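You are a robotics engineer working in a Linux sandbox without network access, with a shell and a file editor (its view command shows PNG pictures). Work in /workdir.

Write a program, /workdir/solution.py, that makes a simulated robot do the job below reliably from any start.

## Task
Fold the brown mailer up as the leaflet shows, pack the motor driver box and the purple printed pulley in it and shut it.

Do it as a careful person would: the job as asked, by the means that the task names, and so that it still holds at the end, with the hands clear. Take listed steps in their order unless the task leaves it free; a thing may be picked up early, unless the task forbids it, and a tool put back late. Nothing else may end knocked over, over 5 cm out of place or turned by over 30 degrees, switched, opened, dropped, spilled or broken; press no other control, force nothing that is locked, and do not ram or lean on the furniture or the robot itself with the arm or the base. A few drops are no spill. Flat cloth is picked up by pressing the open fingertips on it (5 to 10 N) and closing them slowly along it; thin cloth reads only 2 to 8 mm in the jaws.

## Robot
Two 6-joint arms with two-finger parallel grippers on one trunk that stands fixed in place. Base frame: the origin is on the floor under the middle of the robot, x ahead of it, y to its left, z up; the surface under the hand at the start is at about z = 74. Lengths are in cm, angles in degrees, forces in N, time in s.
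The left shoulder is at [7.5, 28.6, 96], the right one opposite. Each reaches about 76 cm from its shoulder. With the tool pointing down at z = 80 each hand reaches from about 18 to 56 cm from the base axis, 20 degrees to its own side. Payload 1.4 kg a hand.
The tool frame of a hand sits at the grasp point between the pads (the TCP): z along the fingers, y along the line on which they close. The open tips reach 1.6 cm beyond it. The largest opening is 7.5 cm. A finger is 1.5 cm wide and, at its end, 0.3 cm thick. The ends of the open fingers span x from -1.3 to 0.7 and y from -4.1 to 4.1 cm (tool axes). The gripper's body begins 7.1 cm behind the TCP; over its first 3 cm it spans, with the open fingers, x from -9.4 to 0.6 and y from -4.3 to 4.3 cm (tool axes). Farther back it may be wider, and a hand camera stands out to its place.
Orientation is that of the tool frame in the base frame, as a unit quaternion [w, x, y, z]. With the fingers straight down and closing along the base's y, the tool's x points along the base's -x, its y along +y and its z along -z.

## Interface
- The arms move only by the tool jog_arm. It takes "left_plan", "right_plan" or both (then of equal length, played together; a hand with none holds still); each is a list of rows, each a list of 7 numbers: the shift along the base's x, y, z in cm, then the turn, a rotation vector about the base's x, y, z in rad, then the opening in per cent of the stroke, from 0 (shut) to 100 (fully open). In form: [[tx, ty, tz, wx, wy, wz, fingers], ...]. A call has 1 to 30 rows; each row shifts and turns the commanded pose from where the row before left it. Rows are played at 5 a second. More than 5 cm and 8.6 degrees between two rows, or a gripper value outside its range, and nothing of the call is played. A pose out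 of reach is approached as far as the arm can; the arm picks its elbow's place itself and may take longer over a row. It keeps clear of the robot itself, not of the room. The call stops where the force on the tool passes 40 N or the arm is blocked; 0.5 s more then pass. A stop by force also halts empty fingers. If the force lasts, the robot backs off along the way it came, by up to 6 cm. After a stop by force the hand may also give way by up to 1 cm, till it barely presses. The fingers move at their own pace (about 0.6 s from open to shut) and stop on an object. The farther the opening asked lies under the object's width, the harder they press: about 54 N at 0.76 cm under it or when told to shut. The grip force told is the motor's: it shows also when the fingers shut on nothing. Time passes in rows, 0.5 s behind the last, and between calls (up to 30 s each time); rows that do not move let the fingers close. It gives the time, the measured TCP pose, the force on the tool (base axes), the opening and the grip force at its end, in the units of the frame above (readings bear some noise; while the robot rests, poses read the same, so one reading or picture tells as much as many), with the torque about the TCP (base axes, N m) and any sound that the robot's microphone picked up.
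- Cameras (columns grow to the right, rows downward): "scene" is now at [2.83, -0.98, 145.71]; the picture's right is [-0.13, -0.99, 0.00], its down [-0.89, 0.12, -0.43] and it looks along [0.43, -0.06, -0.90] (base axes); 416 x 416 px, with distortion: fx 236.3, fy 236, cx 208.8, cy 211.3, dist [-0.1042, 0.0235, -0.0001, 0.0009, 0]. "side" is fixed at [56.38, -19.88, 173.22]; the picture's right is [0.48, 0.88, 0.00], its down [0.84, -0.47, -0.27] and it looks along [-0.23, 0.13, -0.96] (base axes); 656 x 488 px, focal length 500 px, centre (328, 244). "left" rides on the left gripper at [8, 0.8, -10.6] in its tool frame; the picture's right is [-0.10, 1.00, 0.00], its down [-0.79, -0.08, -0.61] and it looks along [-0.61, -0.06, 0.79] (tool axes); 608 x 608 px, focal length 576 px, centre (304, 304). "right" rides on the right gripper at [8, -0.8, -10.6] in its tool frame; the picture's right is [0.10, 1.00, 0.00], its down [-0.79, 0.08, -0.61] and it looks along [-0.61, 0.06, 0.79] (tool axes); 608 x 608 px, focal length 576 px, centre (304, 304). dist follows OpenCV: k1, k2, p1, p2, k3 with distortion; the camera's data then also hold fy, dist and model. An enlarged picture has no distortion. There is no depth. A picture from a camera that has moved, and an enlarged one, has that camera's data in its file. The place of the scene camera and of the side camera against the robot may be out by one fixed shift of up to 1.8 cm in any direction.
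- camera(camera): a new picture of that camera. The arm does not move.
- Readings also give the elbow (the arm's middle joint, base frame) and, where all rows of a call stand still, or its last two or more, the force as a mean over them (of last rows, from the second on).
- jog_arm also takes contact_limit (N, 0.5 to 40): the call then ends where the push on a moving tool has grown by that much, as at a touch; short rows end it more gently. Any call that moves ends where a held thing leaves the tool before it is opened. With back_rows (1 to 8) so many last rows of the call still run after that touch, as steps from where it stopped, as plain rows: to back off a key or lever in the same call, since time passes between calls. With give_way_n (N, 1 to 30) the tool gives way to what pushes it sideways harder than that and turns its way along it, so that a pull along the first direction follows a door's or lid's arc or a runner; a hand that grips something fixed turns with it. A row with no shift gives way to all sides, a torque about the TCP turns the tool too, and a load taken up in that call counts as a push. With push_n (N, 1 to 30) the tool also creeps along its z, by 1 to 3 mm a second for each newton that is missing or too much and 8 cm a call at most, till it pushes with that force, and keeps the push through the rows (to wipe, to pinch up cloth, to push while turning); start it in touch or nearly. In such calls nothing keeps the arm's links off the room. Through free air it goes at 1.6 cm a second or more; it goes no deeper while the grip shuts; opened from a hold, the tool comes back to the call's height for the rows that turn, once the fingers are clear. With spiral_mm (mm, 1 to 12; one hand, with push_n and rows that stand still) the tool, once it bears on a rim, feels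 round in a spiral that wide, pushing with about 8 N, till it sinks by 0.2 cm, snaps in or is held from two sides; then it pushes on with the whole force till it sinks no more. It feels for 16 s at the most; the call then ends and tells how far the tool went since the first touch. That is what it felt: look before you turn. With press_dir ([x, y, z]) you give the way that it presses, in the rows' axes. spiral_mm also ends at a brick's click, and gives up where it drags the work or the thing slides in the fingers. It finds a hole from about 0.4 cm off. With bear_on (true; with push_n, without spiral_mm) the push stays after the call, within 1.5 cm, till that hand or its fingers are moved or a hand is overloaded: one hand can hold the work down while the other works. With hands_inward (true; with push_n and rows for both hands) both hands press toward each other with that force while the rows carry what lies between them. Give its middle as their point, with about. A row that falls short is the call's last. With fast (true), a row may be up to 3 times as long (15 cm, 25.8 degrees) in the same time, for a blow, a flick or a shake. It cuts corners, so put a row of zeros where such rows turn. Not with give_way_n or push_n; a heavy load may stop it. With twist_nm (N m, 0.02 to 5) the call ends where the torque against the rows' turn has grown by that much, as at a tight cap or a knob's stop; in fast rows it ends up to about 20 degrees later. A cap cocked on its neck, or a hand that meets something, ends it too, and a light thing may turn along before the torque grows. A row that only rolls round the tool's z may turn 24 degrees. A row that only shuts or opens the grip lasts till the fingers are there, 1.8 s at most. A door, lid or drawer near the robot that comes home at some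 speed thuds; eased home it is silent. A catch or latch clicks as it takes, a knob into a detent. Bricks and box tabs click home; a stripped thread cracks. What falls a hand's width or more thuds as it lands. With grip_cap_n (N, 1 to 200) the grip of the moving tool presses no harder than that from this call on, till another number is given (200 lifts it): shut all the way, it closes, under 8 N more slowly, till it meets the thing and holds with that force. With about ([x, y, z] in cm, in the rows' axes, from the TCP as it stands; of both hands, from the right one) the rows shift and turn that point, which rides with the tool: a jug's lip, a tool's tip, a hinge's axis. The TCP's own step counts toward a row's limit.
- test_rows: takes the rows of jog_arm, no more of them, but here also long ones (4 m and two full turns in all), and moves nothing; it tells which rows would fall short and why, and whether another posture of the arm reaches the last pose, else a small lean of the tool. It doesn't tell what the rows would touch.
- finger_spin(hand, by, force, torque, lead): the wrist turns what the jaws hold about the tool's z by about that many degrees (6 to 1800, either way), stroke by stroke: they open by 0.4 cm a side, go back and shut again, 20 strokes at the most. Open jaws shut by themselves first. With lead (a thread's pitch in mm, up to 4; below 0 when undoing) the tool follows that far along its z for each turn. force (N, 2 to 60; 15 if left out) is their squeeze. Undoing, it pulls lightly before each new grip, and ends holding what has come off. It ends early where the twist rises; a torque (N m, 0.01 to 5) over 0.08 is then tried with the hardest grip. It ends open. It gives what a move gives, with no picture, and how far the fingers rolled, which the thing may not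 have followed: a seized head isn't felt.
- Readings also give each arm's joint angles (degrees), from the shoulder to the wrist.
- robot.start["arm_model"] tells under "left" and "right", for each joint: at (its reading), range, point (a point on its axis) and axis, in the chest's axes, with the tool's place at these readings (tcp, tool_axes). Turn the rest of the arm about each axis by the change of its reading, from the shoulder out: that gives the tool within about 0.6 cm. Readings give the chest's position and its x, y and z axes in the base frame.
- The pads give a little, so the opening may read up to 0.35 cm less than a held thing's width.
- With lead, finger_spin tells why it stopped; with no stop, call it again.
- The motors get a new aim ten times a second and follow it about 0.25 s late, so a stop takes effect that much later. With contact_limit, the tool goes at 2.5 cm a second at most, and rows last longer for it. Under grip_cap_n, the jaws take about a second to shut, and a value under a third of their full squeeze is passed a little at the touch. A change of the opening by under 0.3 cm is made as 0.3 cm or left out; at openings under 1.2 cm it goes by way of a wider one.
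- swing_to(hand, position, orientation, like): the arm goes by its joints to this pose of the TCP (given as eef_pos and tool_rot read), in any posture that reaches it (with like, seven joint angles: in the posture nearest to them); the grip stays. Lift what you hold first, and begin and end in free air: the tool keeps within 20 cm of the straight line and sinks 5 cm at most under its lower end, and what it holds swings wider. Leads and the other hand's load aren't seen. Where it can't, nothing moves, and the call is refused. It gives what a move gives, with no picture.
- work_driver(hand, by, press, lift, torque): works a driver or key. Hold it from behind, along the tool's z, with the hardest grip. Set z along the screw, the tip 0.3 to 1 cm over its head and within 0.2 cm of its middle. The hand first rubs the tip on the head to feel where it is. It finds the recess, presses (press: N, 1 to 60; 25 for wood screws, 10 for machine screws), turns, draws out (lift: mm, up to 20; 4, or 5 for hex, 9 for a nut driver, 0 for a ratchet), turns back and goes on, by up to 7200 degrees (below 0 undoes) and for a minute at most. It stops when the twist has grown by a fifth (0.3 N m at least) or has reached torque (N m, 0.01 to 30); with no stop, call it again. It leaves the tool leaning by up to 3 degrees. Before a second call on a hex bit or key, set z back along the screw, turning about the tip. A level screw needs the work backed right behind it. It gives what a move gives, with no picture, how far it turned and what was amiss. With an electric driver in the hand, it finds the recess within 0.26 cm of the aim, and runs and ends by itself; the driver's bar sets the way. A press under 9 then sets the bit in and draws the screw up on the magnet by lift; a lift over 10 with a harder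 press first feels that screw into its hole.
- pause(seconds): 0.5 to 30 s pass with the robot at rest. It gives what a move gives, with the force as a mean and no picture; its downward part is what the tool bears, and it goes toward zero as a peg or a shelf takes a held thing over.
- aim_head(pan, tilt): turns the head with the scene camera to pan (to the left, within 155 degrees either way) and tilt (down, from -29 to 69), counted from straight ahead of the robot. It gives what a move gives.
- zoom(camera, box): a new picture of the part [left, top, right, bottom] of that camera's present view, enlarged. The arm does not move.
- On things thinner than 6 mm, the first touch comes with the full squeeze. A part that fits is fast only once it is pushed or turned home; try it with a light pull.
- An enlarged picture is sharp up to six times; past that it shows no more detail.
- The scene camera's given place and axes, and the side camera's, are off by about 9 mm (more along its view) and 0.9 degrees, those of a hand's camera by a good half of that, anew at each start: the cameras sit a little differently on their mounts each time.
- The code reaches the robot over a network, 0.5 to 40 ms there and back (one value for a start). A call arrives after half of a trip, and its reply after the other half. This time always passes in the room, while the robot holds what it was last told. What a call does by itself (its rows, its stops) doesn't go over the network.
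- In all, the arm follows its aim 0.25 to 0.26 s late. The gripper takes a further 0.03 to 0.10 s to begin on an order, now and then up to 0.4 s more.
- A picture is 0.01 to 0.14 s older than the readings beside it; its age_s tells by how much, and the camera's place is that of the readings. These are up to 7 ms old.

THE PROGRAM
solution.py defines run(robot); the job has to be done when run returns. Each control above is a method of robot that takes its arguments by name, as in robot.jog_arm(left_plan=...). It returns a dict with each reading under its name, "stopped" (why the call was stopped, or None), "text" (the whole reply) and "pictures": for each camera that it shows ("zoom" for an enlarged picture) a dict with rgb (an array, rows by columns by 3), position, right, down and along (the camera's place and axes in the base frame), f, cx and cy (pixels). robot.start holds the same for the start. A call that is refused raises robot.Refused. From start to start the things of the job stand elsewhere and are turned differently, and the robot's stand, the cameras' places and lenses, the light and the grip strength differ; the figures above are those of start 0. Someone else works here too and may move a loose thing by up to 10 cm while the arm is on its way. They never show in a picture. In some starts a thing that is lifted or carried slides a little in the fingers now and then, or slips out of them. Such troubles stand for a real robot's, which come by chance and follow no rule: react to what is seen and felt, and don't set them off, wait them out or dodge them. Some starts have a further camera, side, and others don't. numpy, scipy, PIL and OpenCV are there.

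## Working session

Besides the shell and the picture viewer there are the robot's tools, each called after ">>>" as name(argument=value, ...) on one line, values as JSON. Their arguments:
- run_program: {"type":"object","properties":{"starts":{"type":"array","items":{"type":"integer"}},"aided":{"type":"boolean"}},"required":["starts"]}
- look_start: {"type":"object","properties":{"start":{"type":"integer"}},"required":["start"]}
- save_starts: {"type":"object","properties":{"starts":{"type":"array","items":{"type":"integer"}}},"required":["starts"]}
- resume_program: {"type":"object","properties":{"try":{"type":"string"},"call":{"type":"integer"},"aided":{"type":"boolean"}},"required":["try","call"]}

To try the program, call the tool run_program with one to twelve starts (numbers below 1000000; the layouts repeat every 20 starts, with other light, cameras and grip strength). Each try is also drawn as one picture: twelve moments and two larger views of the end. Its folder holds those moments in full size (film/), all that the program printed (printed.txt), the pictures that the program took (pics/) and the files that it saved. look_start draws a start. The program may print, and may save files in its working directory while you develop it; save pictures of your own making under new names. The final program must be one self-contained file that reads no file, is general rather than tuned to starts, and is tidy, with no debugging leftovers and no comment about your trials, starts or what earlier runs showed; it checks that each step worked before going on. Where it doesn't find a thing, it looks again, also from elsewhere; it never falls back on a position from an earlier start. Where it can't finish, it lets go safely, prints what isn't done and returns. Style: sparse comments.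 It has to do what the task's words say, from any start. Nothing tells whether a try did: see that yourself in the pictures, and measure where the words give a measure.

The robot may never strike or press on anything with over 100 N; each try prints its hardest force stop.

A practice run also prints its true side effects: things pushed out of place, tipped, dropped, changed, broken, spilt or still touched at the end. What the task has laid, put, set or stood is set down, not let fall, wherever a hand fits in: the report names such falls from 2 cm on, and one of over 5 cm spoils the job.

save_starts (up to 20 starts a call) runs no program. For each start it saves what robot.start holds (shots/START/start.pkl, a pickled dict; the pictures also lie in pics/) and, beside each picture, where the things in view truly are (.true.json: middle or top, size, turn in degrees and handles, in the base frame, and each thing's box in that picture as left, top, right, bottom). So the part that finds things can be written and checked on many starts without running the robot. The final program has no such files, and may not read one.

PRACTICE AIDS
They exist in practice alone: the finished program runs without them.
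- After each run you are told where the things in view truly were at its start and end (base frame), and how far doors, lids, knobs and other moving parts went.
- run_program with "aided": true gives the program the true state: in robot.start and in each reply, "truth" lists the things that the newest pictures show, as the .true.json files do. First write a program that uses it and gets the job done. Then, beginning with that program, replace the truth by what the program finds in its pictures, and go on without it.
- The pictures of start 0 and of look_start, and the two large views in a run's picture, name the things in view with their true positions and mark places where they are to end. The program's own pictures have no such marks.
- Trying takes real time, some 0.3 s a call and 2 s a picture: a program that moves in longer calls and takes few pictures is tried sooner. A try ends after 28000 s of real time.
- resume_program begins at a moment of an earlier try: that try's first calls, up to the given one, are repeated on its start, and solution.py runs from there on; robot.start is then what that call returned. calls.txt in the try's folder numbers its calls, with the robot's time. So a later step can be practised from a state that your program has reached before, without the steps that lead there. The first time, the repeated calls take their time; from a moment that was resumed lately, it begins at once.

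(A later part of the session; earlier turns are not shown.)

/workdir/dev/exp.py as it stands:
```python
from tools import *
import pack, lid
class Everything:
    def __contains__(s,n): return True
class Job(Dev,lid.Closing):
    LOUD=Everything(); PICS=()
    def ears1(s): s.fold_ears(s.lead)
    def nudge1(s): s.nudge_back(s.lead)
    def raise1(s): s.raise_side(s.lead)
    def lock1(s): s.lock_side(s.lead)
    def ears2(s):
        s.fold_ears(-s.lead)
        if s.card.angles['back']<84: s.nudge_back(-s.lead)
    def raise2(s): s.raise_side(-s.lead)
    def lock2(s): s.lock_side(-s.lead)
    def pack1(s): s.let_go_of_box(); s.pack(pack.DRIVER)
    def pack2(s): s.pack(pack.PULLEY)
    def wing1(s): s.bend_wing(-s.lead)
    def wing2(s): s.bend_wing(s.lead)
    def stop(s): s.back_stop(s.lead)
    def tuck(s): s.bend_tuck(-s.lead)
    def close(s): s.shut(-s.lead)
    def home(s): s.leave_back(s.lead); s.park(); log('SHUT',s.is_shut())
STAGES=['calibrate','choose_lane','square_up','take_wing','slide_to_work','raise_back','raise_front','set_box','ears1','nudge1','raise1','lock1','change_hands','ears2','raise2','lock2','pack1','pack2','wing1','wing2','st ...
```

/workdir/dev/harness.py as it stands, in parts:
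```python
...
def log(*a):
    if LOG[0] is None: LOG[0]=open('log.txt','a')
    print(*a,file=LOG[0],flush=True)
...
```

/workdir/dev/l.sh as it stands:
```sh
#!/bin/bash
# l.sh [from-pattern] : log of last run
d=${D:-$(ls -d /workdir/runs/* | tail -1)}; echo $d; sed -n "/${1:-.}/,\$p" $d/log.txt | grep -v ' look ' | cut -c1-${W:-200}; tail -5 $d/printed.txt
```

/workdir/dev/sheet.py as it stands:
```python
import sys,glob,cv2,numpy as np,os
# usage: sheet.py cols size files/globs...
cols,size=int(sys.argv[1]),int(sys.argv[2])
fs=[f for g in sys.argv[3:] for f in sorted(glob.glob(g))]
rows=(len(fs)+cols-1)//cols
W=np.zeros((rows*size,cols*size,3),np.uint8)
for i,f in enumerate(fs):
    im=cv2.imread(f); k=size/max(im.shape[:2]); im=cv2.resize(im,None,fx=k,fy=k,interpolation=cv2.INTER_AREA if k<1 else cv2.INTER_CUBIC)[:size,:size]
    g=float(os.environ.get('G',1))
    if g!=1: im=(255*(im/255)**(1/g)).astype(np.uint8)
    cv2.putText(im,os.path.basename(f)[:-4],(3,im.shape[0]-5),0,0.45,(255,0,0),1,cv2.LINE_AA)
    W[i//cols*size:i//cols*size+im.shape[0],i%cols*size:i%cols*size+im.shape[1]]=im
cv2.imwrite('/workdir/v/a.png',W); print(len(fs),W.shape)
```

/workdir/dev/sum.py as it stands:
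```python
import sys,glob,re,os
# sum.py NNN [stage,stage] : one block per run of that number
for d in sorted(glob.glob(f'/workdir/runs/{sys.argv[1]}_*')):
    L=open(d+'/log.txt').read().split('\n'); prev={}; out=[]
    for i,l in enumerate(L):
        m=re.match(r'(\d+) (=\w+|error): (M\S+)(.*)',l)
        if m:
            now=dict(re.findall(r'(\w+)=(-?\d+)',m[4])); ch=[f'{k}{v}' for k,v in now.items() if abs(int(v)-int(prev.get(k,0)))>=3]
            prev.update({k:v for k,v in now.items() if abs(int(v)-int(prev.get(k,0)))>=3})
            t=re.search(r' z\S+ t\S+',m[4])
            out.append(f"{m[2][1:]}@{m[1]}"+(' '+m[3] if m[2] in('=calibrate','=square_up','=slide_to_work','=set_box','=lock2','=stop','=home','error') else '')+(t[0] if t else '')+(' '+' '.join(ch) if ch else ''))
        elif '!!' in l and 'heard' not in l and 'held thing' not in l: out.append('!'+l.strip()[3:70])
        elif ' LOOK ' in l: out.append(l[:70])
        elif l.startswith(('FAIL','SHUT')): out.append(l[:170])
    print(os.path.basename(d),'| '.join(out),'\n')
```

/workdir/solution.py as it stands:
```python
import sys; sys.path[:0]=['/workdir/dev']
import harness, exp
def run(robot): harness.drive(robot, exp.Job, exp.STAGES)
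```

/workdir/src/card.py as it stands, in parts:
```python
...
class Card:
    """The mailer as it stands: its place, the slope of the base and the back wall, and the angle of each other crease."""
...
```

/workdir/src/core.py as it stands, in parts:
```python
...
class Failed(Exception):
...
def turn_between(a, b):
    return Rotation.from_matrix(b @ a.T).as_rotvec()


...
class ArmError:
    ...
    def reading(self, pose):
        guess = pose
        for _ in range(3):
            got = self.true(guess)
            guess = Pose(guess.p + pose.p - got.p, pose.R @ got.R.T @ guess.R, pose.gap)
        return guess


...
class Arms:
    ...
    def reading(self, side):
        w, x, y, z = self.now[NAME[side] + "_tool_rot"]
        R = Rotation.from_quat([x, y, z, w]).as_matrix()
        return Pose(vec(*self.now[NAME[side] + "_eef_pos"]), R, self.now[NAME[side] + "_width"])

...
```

>>> run_program(starts=[12,14,18,3], aided=true)

```text
start 12: the program ran to its end; ended at 46 s after 52 calls; force stops 0; side effects: none; picture: runs/078_start12/film.png
truly, at the start (base frame, cm): brown mailer middle [40.8, 1.6, 74.1], turned -110.0 degrees; motor driver box middle [51.8, 31.0, 74.9], turned 36.0 degrees; brown mailer inside top [41.1, 1.5, 74.3], turned -110.0 degrees; purple printed pulley middle [54.3, -26.8, 74.8], turned -155.0 degrees; brown mailer right front ear middle [29.2, -6.3, 74.1], turned to -0.0 degrees (shut 90.0, open 0.0); brown mailer right wall top middle [35.5, -13.0, 74.1], turned to 0.0 degrees (shut 90.0, open 0.0); brown mailer right outer wall middle [36.6, -9.9, 74.1], turned to -0.0 degrees (shut 90.0, open 0.0); brown mailer right inner wall middle [34.4, -16.1, 74.1], turned to 0.0 degrees (shut 90.0, open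 0.0); brown mailer right back ear middle [44.6, -11.8, 74.1], turned to 0.0 degrees (shut 90.0, open 0.0); brown mailer left front ear middle [36.9, 15.1, 74.1], turned to -0.0 degrees (shut 90.0, open 0.0); brown mailer front wall middle [32.9, 4.5, 74.1], turned to 0.0 degrees (shut 90.0, open 0.0); brown mailer left outer wall middle [44.9, 13.2, 74.1], turned to -0.0 degrees (shut 90.0, open 0.0); brown mailer back wall middle [48.6, -1.2, 74.1], turned to -0.0 degrees (shut 90.0, open 0.0); brown mailer left wall top middle [46.0, 16.3, 74.1], turned to 0.0 degrees (shut 90.0, open 0.0); brown mailer left inner wall middle [47.1, 19.3, 74.1], turned to 0.0 degrees (shut 90.0, open 0.0); brown mailer right lid wing middle [52.9, -13.7, 74.1], turned to 0.0 degrees (shut 90.0, open 0.0)
truly, at the end (base frame, cm): brown mailer middle [40.8, 1.6, 74.1], turned -110.0 degrees; motor driver box middle [51.8, 31.0, 74.9], turned 36.0 degrees; brown mailer inside top [41.1, 1.5, 74.3], turned -110.0 degrees; purple printed pulley middle [54.3, -26.8, 74.8], turned -155.0 degrees; brown mailer right back ear middle [44.6, -11.8, 74.1], turned to 0.0 degrees (shut 90.0, open 0.0); brown mailer right wall top middle [35.5, -13.0, 74.1], turned to 0.0 degrees (shut 90.0, open 0.0); brown mailer right outer wall middle [36.6, -9.9, 74.1], turned to -0.0 degrees (shut 90.0, open 0.0); brown mailer right inner wall middle [34.4, -16.1, 74.1], turned to 0.0 degrees (shut 90.0, open 0.0); brown mailer left back ear middle [52.3, 9.5, 74.1], turned to 0.0 degrees (shut 90.0, open 0.0); brown mailer left lid wing middle [59.9, 5.8, 74.1], turned to 0.0 degrees (shut 90.0, open 0.0); brown mailer right lid wing middle [52.9, -13.7, 74.1], turned to 0.0 degrees (shut 90.0, open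 0.0); brown mailer left outer wall middle [44.9, 13.2, 74.1], turned to -0.0 degrees (shut 90.0, open 0.0); brown mailer right front ear middle [29.2, -6.3, 74.1], turned to -0.0 degrees (shut 90.0, open 0.0); brown mailer back wall middle [48.6, -1.2, 74.1], turned to -0.0 degrees (shut 90.0, open 0.0); brown mailer left wall top middle [46.0, 16.3, 74.1], turned to 0.0 degrees (shut 90.0, open 0.0); brown mailer left inner wall middle [47.1, 19.3, 74.1], turned to 0.0 degrees (shut 90.0, open 0.0)
truly, parts that move: brown mailer right front ear turns from 90 (shut) to 0 (open) degrees: -0 at the start, -0 to -0 on the way, -0 at the end; brown mailer right wall top turns from 90 (shut) to 0 (open) degrees: 0 at the start, 0 to 0 on the way, 0 at the end; brown mailer right outer wall turns from 90 (shut) to 0 (open) degrees: -0 at the start, -0 to -0 on the way, -0 at the end; brown mailer right inner wall turns from 90 (shut) to 0 (open) degrees: 0 at the start, 0 to 0 on the way, 0 at the end; brown mailer right back ear turns from 90 (shut) to 0 (open) degrees: 0 at the start, 0 to 0 on the way, 0 at the end; brown mailer left front ear turns from 90 (shut) to 0 (open) degrees: -0 at the start, -0 to -0 on the way, -0 at the end; brown mailer front wall turns from 90 (shut) to 0 (open) degrees: 0 at the start, 0 to 0 on the way, 0 at the end; brown mailer left outer wall turns from 90 (shut) to 0 (open) degrees: -0 at the start, -0 to -0 on the way, -0 at the end

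start 14: the program ran to its end; ended at 276 s after 192 calls; force stops 0; side effects: post box front is still touched; post box left side is still touched; post box left inner is still touched; picture: runs/078_start14/film.png
truly, at the start (base frame, cm): brown mailer middle [39.6, 1.4, 74.1], turned -73.0 degrees; motor driver box middle [48.8, 35.6, 74.9], turned -36.0 degrees; brown mailer inside top [39.9, 1.5, 74.3], turned -73.0 degrees; purple printed pulley middle [54.1, -23.8, 74.8], turned -164.0 degrees; teal t-shirt middle [66.9, -42.0, 77.5], its own corners (two of the hem, then the upper outer ends) [[58.8, -41.6, 74.2], [66.4, -39.8, 74.1], [68.5, -51.9, 74.1], [60.8, -34.7, 74.3]], the middle of its top edge [76.1, -47.3, 74.2], 17% lying open; brown mailer left inner wall middle [34.1, 19.4, 74.1], turned to 0.0 degrees (shut 90.0, open 0.0); brown mailer right inner wall middle [45.0, -16.7, 74.1], turned to 0.0 degrees (shut 90.0, open 0.0); brown mailer left wall top middle [35.1, 16.3, 74.1], turned to 0.0 degrees (shut 90.0, open 0.0); brown mailer right wall top middle [44.0, -13.6, 74.1], turned to 0.0 degrees (shut 90.0, open 0.0); brown mailer right front ear middle [35.0, -11.9, 74.1], turned to -0.0 degrees (shut 90.0, open 0.0); brown mailer left outer wall middle [36.0, 13.1, 74.1], turned to -0.0 degrees (shut 90.0, open 0.0)
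truly, at the end (base frame, cm): brown mailer middle [37.0, 5.1, 74.1], turned -88.0 degrees; motor driver box middle [48.8, 35.6, 74.9], turned -36.0 degrees; brown mailer inside top [37.4, 5.1, 74.3], turned -88.0 degrees; purple printed pulley middle [54.1, -23.8, 74.8], turned -164.0 degrees; brown mailer left inner wall middle [36.8, 11.9, 77.7], turned to 44.3 degrees (shut 90.0, open 0.0); brown mailer left wall top middle [36.8, 14.0, 80.0], turned to 97.8 degrees (shut 90.0, open 0.0); brown mailer left outer wall middle [36.7, 14.4, 77.1], turned to 90.3 degrees (shut 90.0, open 0.0); brown mailer left front ear middle [33.7, 14.0, 77.0], turned to 89.8 degrees (shut 90.0, open 0.0); brown mailer left back ear middle [40.0, 14.2, 77.1], turned to 89.8 degrees (shut 90.0, open 0.0); brown mailer right front ear middle [32.0, -6.4, 77.0], turned to 1.2 degrees (shut 90.0, open 0.0); brown mailer front wall middle [31.6, 4.9, 77.1], turned to 88.8 degrees (shut 90.0, open 0.0); brown mailer right outer wall middle [37.4, -7.2, 74.2], turned to 0.8 degrees (shut 90.0, open 0.0); brown mailer left lid wing middle [42.8, 15.6, 85.3], turned to 0.1 degrees (shut 90.0, open 0.0); brown mailer back wall middle [42.7, 5.3, 77.1], turned to 85.6 degrees (shut 90.0, open 0.0); brown mailer right wall top middle [37.5, -10.5, 74.2], turned to 1.3 degrees (shut 90.0, open 0.0); brown mailer lid middle [43.2, 5.3, 85.3], turned to 1.3 degrees (shut 90.0, open 0.0)
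truly, parts that move: brown mailer left inner wall turns from 90 (shut) to 0 (open) degrees: 0 at the start, -0.1 to 44.3 on the way, 44.3 at the end; brown mailer right inner wall turns from 90 (shut) to 0 (open) degrees: 0 at the start, 0 to 1.2 on the way, 0.3 at the end; brown mailer left wall top turns from 90 (shut) to 0 (open) degrees: 0 at the start, 0 to 97.8 on the way, 97.8 at the end; brown mailer right wall top turns from 90 (shut) to 0 (open) degrees: 0 at the start, -0.1 to 6.2 on the way, 1.3 at the end; brown mailer right front ear turns from 90 (shut) to 0 (open) degrees: -0 at the start, -0 to 1.5 on the way, 1.2 at the end; brown mailer left outer wall turns from 90 (shut) to 0 (open) degrees: -0 at the start, -0.2 to 90.4 on the way, 90.3 at the end; brown mailer left front ear turns from 90 (shut) to 0 (open) degrees: -0 at the start, -0 to 161.8 on the way, 89.8 at the end; brown mailer left back ear turns from 90 (shut) to 0 (open) degrees: 0 at the start, -50.7 to 158 on the way, 89.8 at the end

start 18: the program ran to its end; ended at 313 s after 214 calls; force stops 0; side effects: post box is still touched; post box front is still touched; post box right side is still touched; post box right inner is still touched; picture: runs/078_start18/film.png
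truly, at the start (base frame, cm): brown mailer middle [32.0, -2.1, 74.1], turned -119.0 degrees; motor driver box middle [41.3, 27.0, 74.9], turned -141.0 degrees; brown mailer inside top [32.3, -2.3, 74.3], turned -119.0 degrees; purple printed pulley middle [44.2, -35.9, 74.8], turned -170.0 degrees; brown mailer left front ear middle [30.4, 11.8, 74.1], turned to -0.0 degrees (shut 90.0, open 0.0); brown mailer right back ear middle [33.6, -16.0, 74.1], turned to 0.0 degrees (shut 90.0, open 0.0); brown mailer right lid wing middle [41.4, -19.3, 74.1], turned to 0.0 degrees (shut 90.0, open 0.0); brown mailer left outer wall middle [38.0, 8.6, 74.1], turned to -0.0 degrees (shut 90.0, open 0.0); brown mailer left wall top middle [39.6, 11.5, 74.1], turned to 0.0 degrees (shut 90.0, open 0.0); brown mailer left inner wall middle [41.2, 14.3, 74.1], turned to 0.0 degrees (shut 90.0, open 0.0); brown mailer right outer wall middle [25.9, -12.8, 74.1], turned to -0.0 degrees (shut 90.0, open 0.0); brown mailer back wall middle [39.3, -6.2, 74.1], turned to -0.0 degrees (shut 90.0, open 0.0); brown mailer right wall top middle [24.3, -15.7, 74.1], turned to 0.0 degrees (shut 90.0, open 0.0); brown mailer front wall middle [24.7, 2.0, 74.1], turned to 0.0 degrees (shut 90.0, open 0.0); brown mailer lid middle [46.4, -10.2, 74.1], turned to -0.0 degrees (shut 90.0, open 0.0); brown mailer right inner wall middle [22.8, -18.5, 74.1], turned to 0.0 degrees (shut 90.0, open 0.0)
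truly, at the end (base frame, cm): brown mailer middle [37.7, -3.5, 74.4], turned -91.0 degrees; motor driver box middle [41.3, 27.0, 74.9], turned -141.0 degrees; brown mailer inside top [38.1, -3.5, 74.6], turned -91.0 degrees; purple printed pulley middle [44.2, -35.9, 74.8], turned -170.0 degrees; brown mailer right inner wall middle [37.6, -11.0, 78.3], turned to 99.5 degrees (shut 90.0, open 0.0); brown mailer right outer wall middle [37.6, -12.8, 77.6], turned to 89.0 degrees (shut 90.0, open 0.0); brown mailer right front ear middle [34.5, -12.4, 77.6], turned to 89.4 degrees (shut 90.0, open 0.0); brown mailer right wall top middle [37.6, -12.4, 80.8], turned to 56.3 degrees (shut 90.0, open 0.0); brown mailer right back ear middle [41.0, -12.5, 77.8], turned to 89.3 degrees (shut 90.0, open 0.0); brown mailer left front ear middle [32.4, 8.0, 76.9], turned to 1.1 degrees (shut 90.0, open 0.0); brown mailer front wall middle [32.2, -3.3, 77.3], turned to 88.2 degrees (shut 90.0, open 0.0); brown mailer left outer wall middle [37.9, 8.8, 74.2], turned to 1.6 degrees (shut 90.0, open 0.0); brown mailer back wall middle [43.5, -3.5, 77.4], turned to 82.1 degrees (shut 90.0, open 0.0); brown mailer left wall top middle [37.9, 12.1, 74.2], turned to 1.2 degrees (shut 90.0, open 0.0); brown mailer right lid wing middle [44.6, -13.6, 85.8], turned to -0.9 degrees (shut 90.0, open 0.0); brown mailer left back ear middle [44.4, 7.7, 76.8], turned to -18.9 degrees (shut 90.0, open 0.0)
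truly, parts that move: brown mailer left front ear turns from 90 (shut) to 0 (open) degrees: -0 at the start, -0 to 1.6 on the way, 1.1 at the end; brown mailer right back ear turns from 90 (shut) to 0 (open) degrees: 0 at the start, -52.3 to 157.1 on the way, 89.3 at the end; brown mailer right lid wing turns from 90 (shut) to 0 (open) degrees: 0 at the start, -19.8 to 61.3 on the way, -0.9 at the end; brown mailer left outer wall turns from 90 (shut) to 0 (open) degrees: -0 at the start, -0 to 2.9 on the way, 1.6 at the end; brown mailer left wall top turns from 90 (shut) to 0 (open) degrees: 0 at the start, -0.2 to 8.1 on the way, 1.2 at the end; brown mailer left inner wall turns from 90 (shut) to 0 (open) degrees: 0 at the start, 0 to 1.6 on the way, 1.3 at the end; brown mailer right outer wall turns from 90 (shut) to 0 (open) degrees: -0 at the start, -0.2 to 90.5 on the way, 89 at the end; brown mailer back wall turns from 90 (shut) to 0 (open) degrees: -0 at the start, -0 to 156.3 on the way, 82.1 at the end

start 3: the program ran to its end; ended at 357 s after 246 calls; force stops 0; side effects: post box right side is still touched; post box right inner is still touched; post box left side is still touched; post box left inner is still touched; picture: runs/078_start3/film.png
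truly, at the start (base frame, cm): brown mailer middle [30.6, 7.0, 74.1], turned -103.0 degrees; motor driver box middle [47.5, 45.5, 74.9], turned 92.0 degrees; brown mailer inside top [31.0, 6.9, 74.3], turned -103.0 degrees; purple printed pulley middle [45.7, -17.6, 74.8], turned 167.0 degrees; teal t-shirt middle [56.9, -37.0, 77.5], its own corners (two of the hem, then the upper outer ends) [[48.8, -36.6, 74.2], [56.4, -34.7, 74.1], [58.5, -46.9, 74.1], [50.8, -29.7, 74.3]], the middle of its top edge [66.1, -42.3, 74.2], 17% lying open; brown mailer left inner wall middle [34.9, 25.3, 74.1], turned to 0.0 degrees (shut 90.0, open 0.0); brown mailer left front ear middle [25.2, 20.0, 74.1], turned to -0.0 degrees (shut 90.0, open 0.0); brown mailer left wall top middle [34.2, 22.2, 74.1], turned to 0.0 degrees (shut 90.0, open 0.0); napkin middle [54.6, 58.8, 76.2], its own corners [[44.9, 60.8, 75.0], [49.1, 50.5, 74.1], [51.6, 51.9, 74.1], [65.3, 68.3, 74.1]], 23% lying open; brown mailer right inner wall middle [26.2, -11.3, 74.1], turned to 0.0 degrees (shut 90.0, open 0.0); brown mailer left outer wall middle [33.4, 19.0, 74.1], turned to -0.0 degrees (shut 90.0, open 0.0); brown mailer right wall top middle [27.0, -8.1, 74.1], turned to 0.0 degrees (shut 90.0, open 0.0); brown mailer right lid wing middle [44.3, -6.9, 74.1], turned to 0.0 degrees (shut 90.0, open 0.0); brown mailer right back ear middle [36.0, -5.9, 74.1], turned to 0.0 degrees (shut 90.0, open 0.0)
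truly, at the end (base frame, cm): brown mailer middle [37.2, 8.3, 74.2], turned -89.0 degrees; motor driver box middle [47.5, 45.5, 74.9], turned 92.0 degrees; brown mailer inside top [37.6, 8.3, 74.4], turned -89.0 degrees; purple printed pulley middle [45.7, -17.6, 74.8], turned 167.0 degrees; brown mailer right wall top middle [37.3, -0.7, 80.2], turned to 69.4 degrees (shut 90.0, open 0.0); brown mailer left front ear middle [33.9, 17.2, 77.1], turned to 89.5 degrees (shut 90.0, open 0.0); brown mailer right inner wall middle [37.3, -0.3, 77.4], turned to 107.4 degrees (shut 90.0, open 0.0); brown mailer left inner wall middle [37.0, 17.0, 77.4], turned to 100.1 degrees (shut 90.0, open 0.0); brown mailer left outer wall middle [37.0, 17.6, 77.2], turned to 89.8 degrees (shut 90.0, open 0.0); brown mailer right outer wall middle [37.3, -1.1, 77.2], turned to 89.9 degrees (shut 90.0, open 0.0); brown mailer left wall top middle [37.0, 17.3, 80.2], turned to 80.3 degrees (shut 90.0, open 0.0); brown mailer right front ear middle [34.2, -0.8, 77.0], turned to 89.5 degrees (shut 90.0, open 0.0); brown mailer right back ear middle [40.4, -0.7, 77.1], turned to 89.5 degrees (shut 90.0, open 0.0); brown mailer left back ear middle [40.1, 17.3, 77.1], turned to 89.5 degrees (shut 90.0, open 0.0); brown mailer right lid wing middle [42.9, -2.0, 85.4], turned to 0.1 degrees (shut 90.0, open 0.0); brown mailer front wall middle [31.7, 8.2, 77.1], turned to 89.0 degrees (shut 90.0, open 0.0)
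truly, parts that move: brown mailer left inner wall turns from 90 (shut) to 0 (open) degrees: 0 at the start, 0 to 111.3 on the way, 100.1 at the end; brown mailer left front ear turns from 90 (shut) to 0 (open) degrees: -0 at the start, -0 to 162 on the way, 89.5 at the end; brown mailer left wall top turns from 90 (shut) to 0 (open) degrees: 0 at the start, 0 to 98.5 on the way, 80.3 at the end; brown mailer right inner wall turns from 90 (shut) to 0 (open) degrees: 0 at the start, 0 to 107.4 on the way, 107.4 at the end; brown mailer left outer wall turns from 90 (shut) to 0 (open) degrees: -0 at the start, -0.2 to 90.4 on the way, 89.8 at the end; brown mailer right wall top turns from 90 (shut) to 0 (open) degrees: 0 at the start, -0.2 to 99.6 on the way, 69.4 at the end; brown mailer right lid wing turns from 90 (shut) to 0 (open) degrees: 0 at the start, 0 to 0.1 on the way, 0.1 at the end; brown mailer right back ear turns from 90 (shut) to 0 (open) degrees: 0 at the start, -58.5 to 156.9 on the way, 89.5 at the end
```

```bash
cd /workdir; python3 dev/sum.py 078
```

```text
078_start12 !25 ["left OOR: row 3 (row 3: the arm can't take that pose from this| !46 ['right OOR: row 2 (row 2: joint 4 at its end (1 is at the shoul| calibrate@47 M40.8,1.6,-20| !52 ["left OOR: row 1 (row 1: the arm can't take that pose from this| FAIL choose_lane96 find35 find85 travel34 Failed('an arm was stopped on its way') 

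078_start14 !31 ['left OOR: row 2 (row 2: joint 4 at its end (1 is at the should| calibrate@51 M39.6,1.4,17| choose_lane@58| square_up@83 M30.0,4.9,5| take_wing@104 Lwing49| slide_to_work@114 M34.2,4.3,4 back28 Lwing24| raise_back@134 back90 Lbe-28 Rbe-28| raise_front@152 back83 front88 Lbe-21 Rbe-16| set_box@156 M37.0,5.3,2| ears1@174 back77 Lbe81 Lfe83| nudge1@179 back90| raise1@189 back85 Lbe88 Lfe89 Linner7 Louter81 Ltop7| !192 ['left OOR: row 2 (row 2: the arm would meet the other arm; sho| FAIL lock110 lock_side135 roll_side110 Failed('an arm was stopped: out of reach') 

078_start18 calibrate@53 M32.0,-2.1,-29| choose_lane@60| square_up@85 M29.9,-4.2,-6| take_wing@106 Rwing48| slide_to_work@116 M35.1,-3.4,-3 back28 Rwing33| raise_back@136 back90 Lbe-29 Rbe-29| raise_front@154 z0.4 t5 back86 front81 Lbe-18 Rbe-20| set_box@158 M38.3,-4.0,0 z0.3 t4| ears1@176 z0.3 t3 back78 front84 Rbe80 Rfe82| nudge1@189 z0.1 t2 back70 Lbe-15| raise1@199 back80 front87 Lbe-19 Rbe87 Rfe88 Rinner6 Router79 Rtop7| 210 LOOK lock_side d0.6 y1 q0.82 Rtop80/38 Rinner99/68| !214 ['right OOR: row 2 (row 2: the arm would meet the other arm; sh| FAIL lock110 lock_side135 roll_side110 Failed('an arm was stopped: out of reach') 

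078_start3 calibrate@55 M30.6,7.0,-13| choose_lane@62| square_up@75 M29.5,7.9,-4| take_wing@97 Lwing48| slide_to_work@107 M34.1,7.2,4 back29 Lwing24| raise_back@127 back92 Lbe-34 Rbe-34| raise_front@145 back84 front88 Lbe-19 Rbe-19| set_box@149 M36.6,7.9,2| ears1@167 back81 Lbe80 Lfe84| nudge1@172 back92| raise1@182 back86 Lbe88 Lfe88 Linner6 Louter80 Ltop7| lock1@199 Linner99 Louter90 Ltop80| change_hands@209| ears2@227 back89 Rbe80 Rfe84| raise2@237 Rbe88 Rfe89 Rinner6 Router80 Rtop7| FAIL lock215 lock_side135 roll_side114 Failed('an arm was stopped: stopped in row 1 (right hand): the held thing left the tool; the commanded pose is now the measured one 
```

```bash
cd /workdir; sed -n '/=raise_back/,/=set_box/p' runs/078_start18/log.txt | cut -c1-175; sed -n '/=ears1/,/=nudge1/p' runs/078_start18/log.txt | cut -c1-140 | head -12; tail -5 runs/078_start12/log.txt | cut -c1-200
```

```text
136 =raise_back: M35.1,-3.4,-3 back=90 Lbe=-29? Rbe=-29 Rwing=34 
CK raise_back call 136 clock 188 real 45
137 raise_169: | r 1.2,-13.4,16.2 e-0.1,0.0,-0.1 r0,0,-0 F5,-1,0 w6.0 
138 raise_170: | r 3.9,-9.4,11.3 e-0.3,-0.0,-0.1 r-0,0,-0 F-3,-2,-0 w6.0 
139 raise_171: M35.1,-3.3,-3 | r 4.0,-9.5,11.3 e-0.2,0.0,-0.1 r-0,0,-0 F-0,-1,0 w0.2 f+/Rwing*@2 f-/Rwing0.1@2
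140 raise_184: M36.0,-2.7,-5 z1.8 t14 back=76 Lbe=-25 lid=-2 Rbe=-21 | r 10.1,-9.6,10.7 e0.2,0.2,0.4 r1,-1,-0 F-7,-0,0 w0.2 
141 raise_186: M36.4,-2.9,-4 z3.1 t31 Rbe=-9 Rwing=39 | r 12.9,-9.4,8.9 e0.2,0.3,0.3 r0,-1,0 F-3,-0,-0 w0.2 f+/Rwing*@2 f-/Rwing0.0@2
142 look raise_front d0.3 y0 q0.75 Rbear-29/-9
144 raise_191: M36.4,-2.9,-4 z3.2 t31 | l -5.5,5.8,6.0 e-0.1,0.1,-0.1 r0,-0,0 F-2,4,1 w7.5 
145 raise_192: M36.8,-3.3,-4 z3.5 t40 back=84 front=22 Lbe=-6 | l -3.4,5.8,7.2 e0.8,-0.2,0.6 r-1,-2,1 F-0,0,2 w0.2 f+/base0.1@0 f+/front*@2 f+/Lfear*@6 f-/front0.2@4
146 raise_200: M36.9,-3.1,-5 z1.0 t11 back=94 front=77 Lbe=-18 Louter=2 lid=1 Rbe=-20 Rwing=30 | l -5.7,5.6,2.4 e0.7,-0.1,0.9 r0,-2,-0 F-3,1,4 w0.2 f+/front0.1@0 f-/front*@1 |
147 raise_201: M36.8,-3.0,-6 z0.5 t6 back=89 front=80 | l -5.9,5.5,1.4 e1.8,-1.3,1.4 r-3,-4,-1 F-3,1,6 w0.2 f+/front*@1 f-/front*@3
148 look raise_front d0.3 y1 q0.85
149 raise_204: M36.7,-3.0,-6 z0.4 t5 back=92 Rwing=-20 | r 6.7,-9.7,11.2 e-0.1,-0.1,-0.1 r-1,-0,-0 F4,1,-1 w0.2 f-/Rwing*@3
150 raise_205: back=86 Rwing=-0 | r 7.2,-9.8,11.2 e-0.0,-0.1,-0.2 r-1,0,-0 F3,0,2 w0.2 f-/Rwing*@4
151 raise_206: | r 7.2,-9.7,11.2 e-0.1,-0.0,-0.1 r-0,0,-0 F1,0,0 w4.0 
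152 raise_207: | r 7.8,-14.3,15.9 e-0.3,0.3,-0.3 r-0,0,0 F-2,1,-2 w4.0 
153 look raise_front d0.2 y0 q0.88
154 =raise_front: M36.7,-3.0,-6 z0.4 t5 back=86 front=81 Lbe=-18 Rbe=-20 
CK raise_front call 154 clock 216 real 47
155 steady12: M38.3,-3.9,-1 z0.5 t6 | l -6.0,5.3,1.6 e0.6,0.4,0.4 r-0,-1,0 F-2,2,1 w0.2 f+/front*@2 f-/front*@3
156 steady12: M38.3,-4.0,0 z0.3 t4 | l -5.9,5.5,1.2 e1.7,-0.8,1.3 r-2,-3,-0 F-3,2,4 w0.2 f+/front*@3 f-/front*@4
157 look set_box d0.1 y0 q0.85
158 =set_box: M38.3,-4.0,0 z0.3 t4 back=86 front=83 Lbe=-18 Rbe=-20 
176 =ears1: M38.2,-3.9,0 z0.3 t3 back=78 front=84 Lbe=-18 Rbe=80? Rfe=82 
CK ears1 call 176 clock 252 real 60
177 nudge_61: M38.6,-3.0,2 z0.2 t2 back=68 Lbe=-16 | r 9.0,-7.4,12.1 e-0.1,-0.2,-0.9 r-2,0,-0 F3,-0,-1 w0.0 f+/lid*@1 f+/Rwing*@2 f-/lid*@1 
178 nudge_62: M38.6,-3.1,2 z0.2 t2 | r 4.2,-7.1,12.1 e-0.0,-0.3,-0.9 r-1,-0,-1 F2,0,-1 w0.0 
179 nudge_63: M38.6,-3.1,2 z0.1 t2 front=86 | r -1.2,-22.5,12.8 e-0.2,0.2,-0.2 r0,0,-0 F6,-3,-1 w0.0 
180 look nudge_back d0.0 y0 q0.92 lid-8/-1
181 nudge_61: M38.6,-3.1,2 lid=-2 | r 9.4,-5.8,12.8 e-0.1,0.1,-0.2 r0,-0,-0 F-4,-1,2 w0.0 f+/lid*@2 f+/Rwing*@3 f-/lid*@2 f-/tuck*@3 f-/Rwin
182 nudge_62: M38.5,-3.2,2 | r 4.0,-5.8,12.7 e-0.1,0.1,-0.3 r-0,0,-0 F2,0,-1 w0.0 
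183 nudge_63: M38.5,-3.2,1 z0.1 t2 | r 0.5,-21.6,12.7 e-0.1,0.3,-0.3 r0,0,0 F4,-1,-2 w0.0 
184 look nudge_back d0.1 y1 q0.90 back77/70 lid-13/-2
185 nudge_61: M38.5,-3.2,1 | r 9.7,-5.8,12.7 e-0.0,-0.0,-0.3 r-0,0,-0 F-5,-0,0 w0.0 f+/lid*@2 f+/Rwing*@3 f-/lid*@2 f-/tuck*@3 f-/Rwing0.2@3
186 nudge_62: | r 3.4,-5.7,12.7 e-0.2,0.1,-0.3 r0,0,0 F2,-0,0 w0.0 
CK calibrate call 47 clock 45 real 50
48 look choose_lane d0.0 y-0 q0.95
   !! 52 ["left OOR: row 1 (row 1: the arm can't take that pose from this posture; short by
FAIL choose_lane96 find35 find85 travel34 Failed('an arm was stopped on its way')
52 error: 
```

```bash
cd /workdir; ls runs/078_start12/pics | tail -6 | tr '\n' ' '; python3 dev/sheet.py 3 416 $(ls runs/078_start12/pics/*zoom.png | tail -3); cat > dev/exp_g.py <<'E'
from exp import *
import exp
class Job(exp.Job):
    def lock1(s):
        side,h=s.lead,-s.lead; a=s.arms
        def rows(k,poses):
            P=[a.sent[k]]+[a.error[k].reading(p) for p in poses]
            return [[*map(float,b.p-c.p),*map(float,turn_between(c.R,b.R)),float(100*b.gap/OPEN)] for c,b in zip(P,P[1:])]
        def down(angle, tilt,u,pitch):
            v, z = 8.67 - 4.3 * cos(angle) - 0.14 * sin(angle), 6 - 4.3 * sin(angle); gap=(9.5 - v) / cos(tilt) + (6 - z) * max(0, -sin(tilt))
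            return s.at(side,(u,v,z),(0,tilt,pitch),gap,(0,-gap/2,1.6))
        for hv,hp,u,pitch in ((5.6,28,-.5,26),(6.6,28,-.5,26),(5.6,35,-.5,26),(6.3,35,-.5,26),(5.6,28,.5,26),(5.6,28,-1.5,20),(5.6,28,0,35),(5.6,28,1,42)):
          out=[]
          for y in (0,4,8):
            s.card=Card(36.5,y*side,0,s.card.angles)
            H=s.at(h,(-5.39,hv,1.6),(-90,0,hp),0)
            T=list(range(10,-32,-2)); 
            r=s.robot.test_rows(**{NAME[h]+'_plan':rows(h,[H]*len(T)),NAME[side]+'_plan':rows(side,[down(62,t,u,pitch) for t in T])})
            m=re.search(r'row (\d+)',r['text']); out.append(T[int(m[1])-1] if m else None)
          log(hv,hp,u,pitch,out)
        raise Failed('x')
E
sed -i 's/import harness, exp$/import harness, exp_g as exp/' solution.py
```

```text
056_zoom.json 056_zoom.png 057_zoom.json 057_zoom.png 058_zoom.json 058_zoom.png 3 (416, 1248, 3)
```

View /workdir/v/a.png

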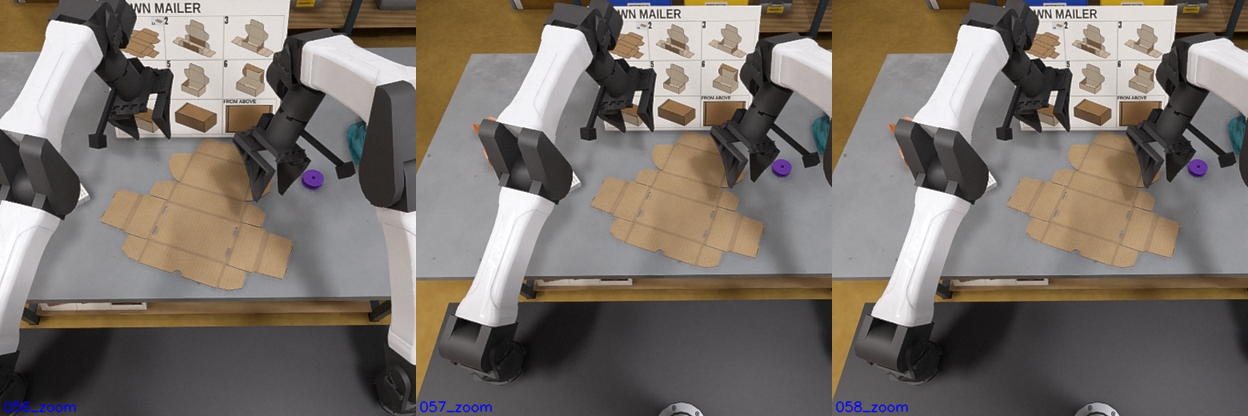

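>>> resume_program(try="078_start14", call=189, aided=true)

```text
start 14: the program ran to its end; ended at 273 s after 24 calls; force stops 0; side effects: post box front is still touched; post box left inner is still touched; picture: runs/079_start14/film.png
truly, at the start (base frame, cm): brown mailer middle [39.6, 1.4, 74.1], turned -73.0 degrees; motor driver box middle [48.8, 35.6, 74.9], turned -36.0 degrees; brown mailer inside top [39.9, 1.5, 74.3], turned -73.0 degrees; purple printed pulley middle [54.1, -23.8, 74.8], turned -164.0 degrees; teal t-shirt middle [66.9, -42.0, 77.5], its own corners (two of the hem, then the upper outer ends) [[58.8, -41.6, 74.2], [66.4, -39.8, 74.1], [68.5, -51.9, 74.1], [60.8, -34.7, 74.3]], the middle of its top edge [76.1, -47.3, 74.2], 17% lying open; brown mailer left inner wall middle [34.1, 19.4, 74.1], turned to 0.0 degrees (shut 90.0, open 0.0); brown mailer right inner wall middle [45.0, -16.7, 74.1], turned to 0.0 degrees (shut 90.0, open 0.0); brown mailer left wall top middle [35.1, 16.3, 74.1], turned to 0.0 degrees (shut 90.0, open 0.0); brown mailer right wall top middle [44.0, -13.6, 74.1], turned to 0.0 degrees (shut 90.0, open 0.0); brown mailer right front ear middle [35.0, -11.9, 74.1], turned to -0.0 degrees (shut 90.0, open 0.0); brown mailer left outer wall middle [36.0, 13.1, 74.1], turned to -0.0 degrees (shut 90.0, open 0.0)
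truly, at the end (base frame, cm): brown mailer middle [37.0, 5.1, 74.1], turned -88.0 degrees; motor driver box middle [48.8, 35.6, 74.9], turned -36.0 degrees; brown mailer inside top [37.4, 5.1, 74.3], turned -88.0 degrees; purple printed pulley middle [54.1, -23.8, 74.8], turned -164.0 degrees; brown mailer left inner wall middle [36.7, 15.2, 83.5], turned to 6.5 degrees (shut 90.0, open 0.0); brown mailer right front ear middle [32.0, -6.4, 77.0], turned to 1.2 degrees (shut 90.0, open 0.0); brown mailer left wall top middle [36.7, 15.4, 80.3], turned to 7.2 degrees (shut 90.0, open 0.0); brown mailer front wall middle [31.6, 4.9, 77.1], turned to 88.9 degrees (shut 90.0, open 0.0); brown mailer left lid wing middle [42.9, 15.7, 85.3], turned to 0.1 degrees (shut 90.0, open 0.0); brown mailer right outer wall middle [37.4, -7.2, 74.2], turned to 0.8 degrees (shut 90.0, open 0.0); brown mailer left outer wall middle [36.7, 14.9, 77.1], turned to 80.9 degrees (shut 90.0, open 0.0); brown mailer left front ear middle [33.7, 14.0, 77.0], turned to 88.6 degrees (shut 90.0, open 0.0); brown mailer left back ear middle [40.0, 14.3, 77.2], turned to 88.0 degrees (shut 90.0, open 0.0); brown mailer right wall top middle [37.5, -10.5, 74.2], turned to 1.3 degrees (shut 90.0, open 0.0); brown mailer right back ear middle [43.7, -6.0, 76.9], turned to -16.4 degrees (shut 90.0, open 0.0); brown mailer back wall middle [42.7, 5.3, 77.1], turned to 85.0 degrees (shut 90.0, open 0.0)
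truly, parts that move: brown mailer left inner wall turns from 90 (shut) to 0 (open) degrees: 0 at the start, -0.1 to 7.3 on the way, 6.5 at the end; brown mailer right inner wall turns from 90 (shut) to 0 (open) degrees: 0 at the start, 0 to 1.2 on the way, 0.3 at the end; brown mailer left wall top turns from 90 (shut) to 0 (open) degrees: 0 at the start, 0 to 8.3 on the way, 7.2 at the end; brown mailer right wall top turns from 90 (shut) to 0 (open) degrees: 0 at the start, -0.1 to 6.2 on the way, 1.3 at the end; brown mailer right front ear turns from 90 (shut) to 0 (open) degrees: -0 at the start, -0 to 1.5 on the way, 1.2 at the end; brown mailer left outer wall turns from 90 (shut) to 0 (open) degrees: -0 at the start, -0.2 to 80.9 on the way, 80.9 at the end; brown mailer left front ear turns from 90 (shut) to 0 (open) degrees: -0 at the start, -0 to 161.8 on the way, 88.6 at the end; brown mailer left back ear turns from 90 (shut) to 0 (open) degrees: 0 at the start, -50.7 to 158 on the way, 88 at the end
```

```bash
cd /workdir; W=120 dev/l.sh
```

```text
/workdir/runs/079_start14
resumed after raise1 189
5.6 28 -0.5 26 [-10, -12, -14]
6.6 28 -0.5 26 [-12, -14, -18]
5.6 35 -0.5 26 [-16, -18, -20]
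6.3 35 -0.5 26 [-18, -20, -22]
5.6 28 0.5 26 [-12, -14, -16]
5.6 28 -1.5 20 [-12, -14, -16]
5.6 28 0 35 [-10, -8, -10]
5.6 28 1 42 [-14, -10, -10]
FAIL lock121 Failed('x')
213 error: M37.0,5.1,2 back=85 front=89 Lbe=88 Lfe=89 Linner=6 Louter=81 Ltop=7 Rbe=-16 
```

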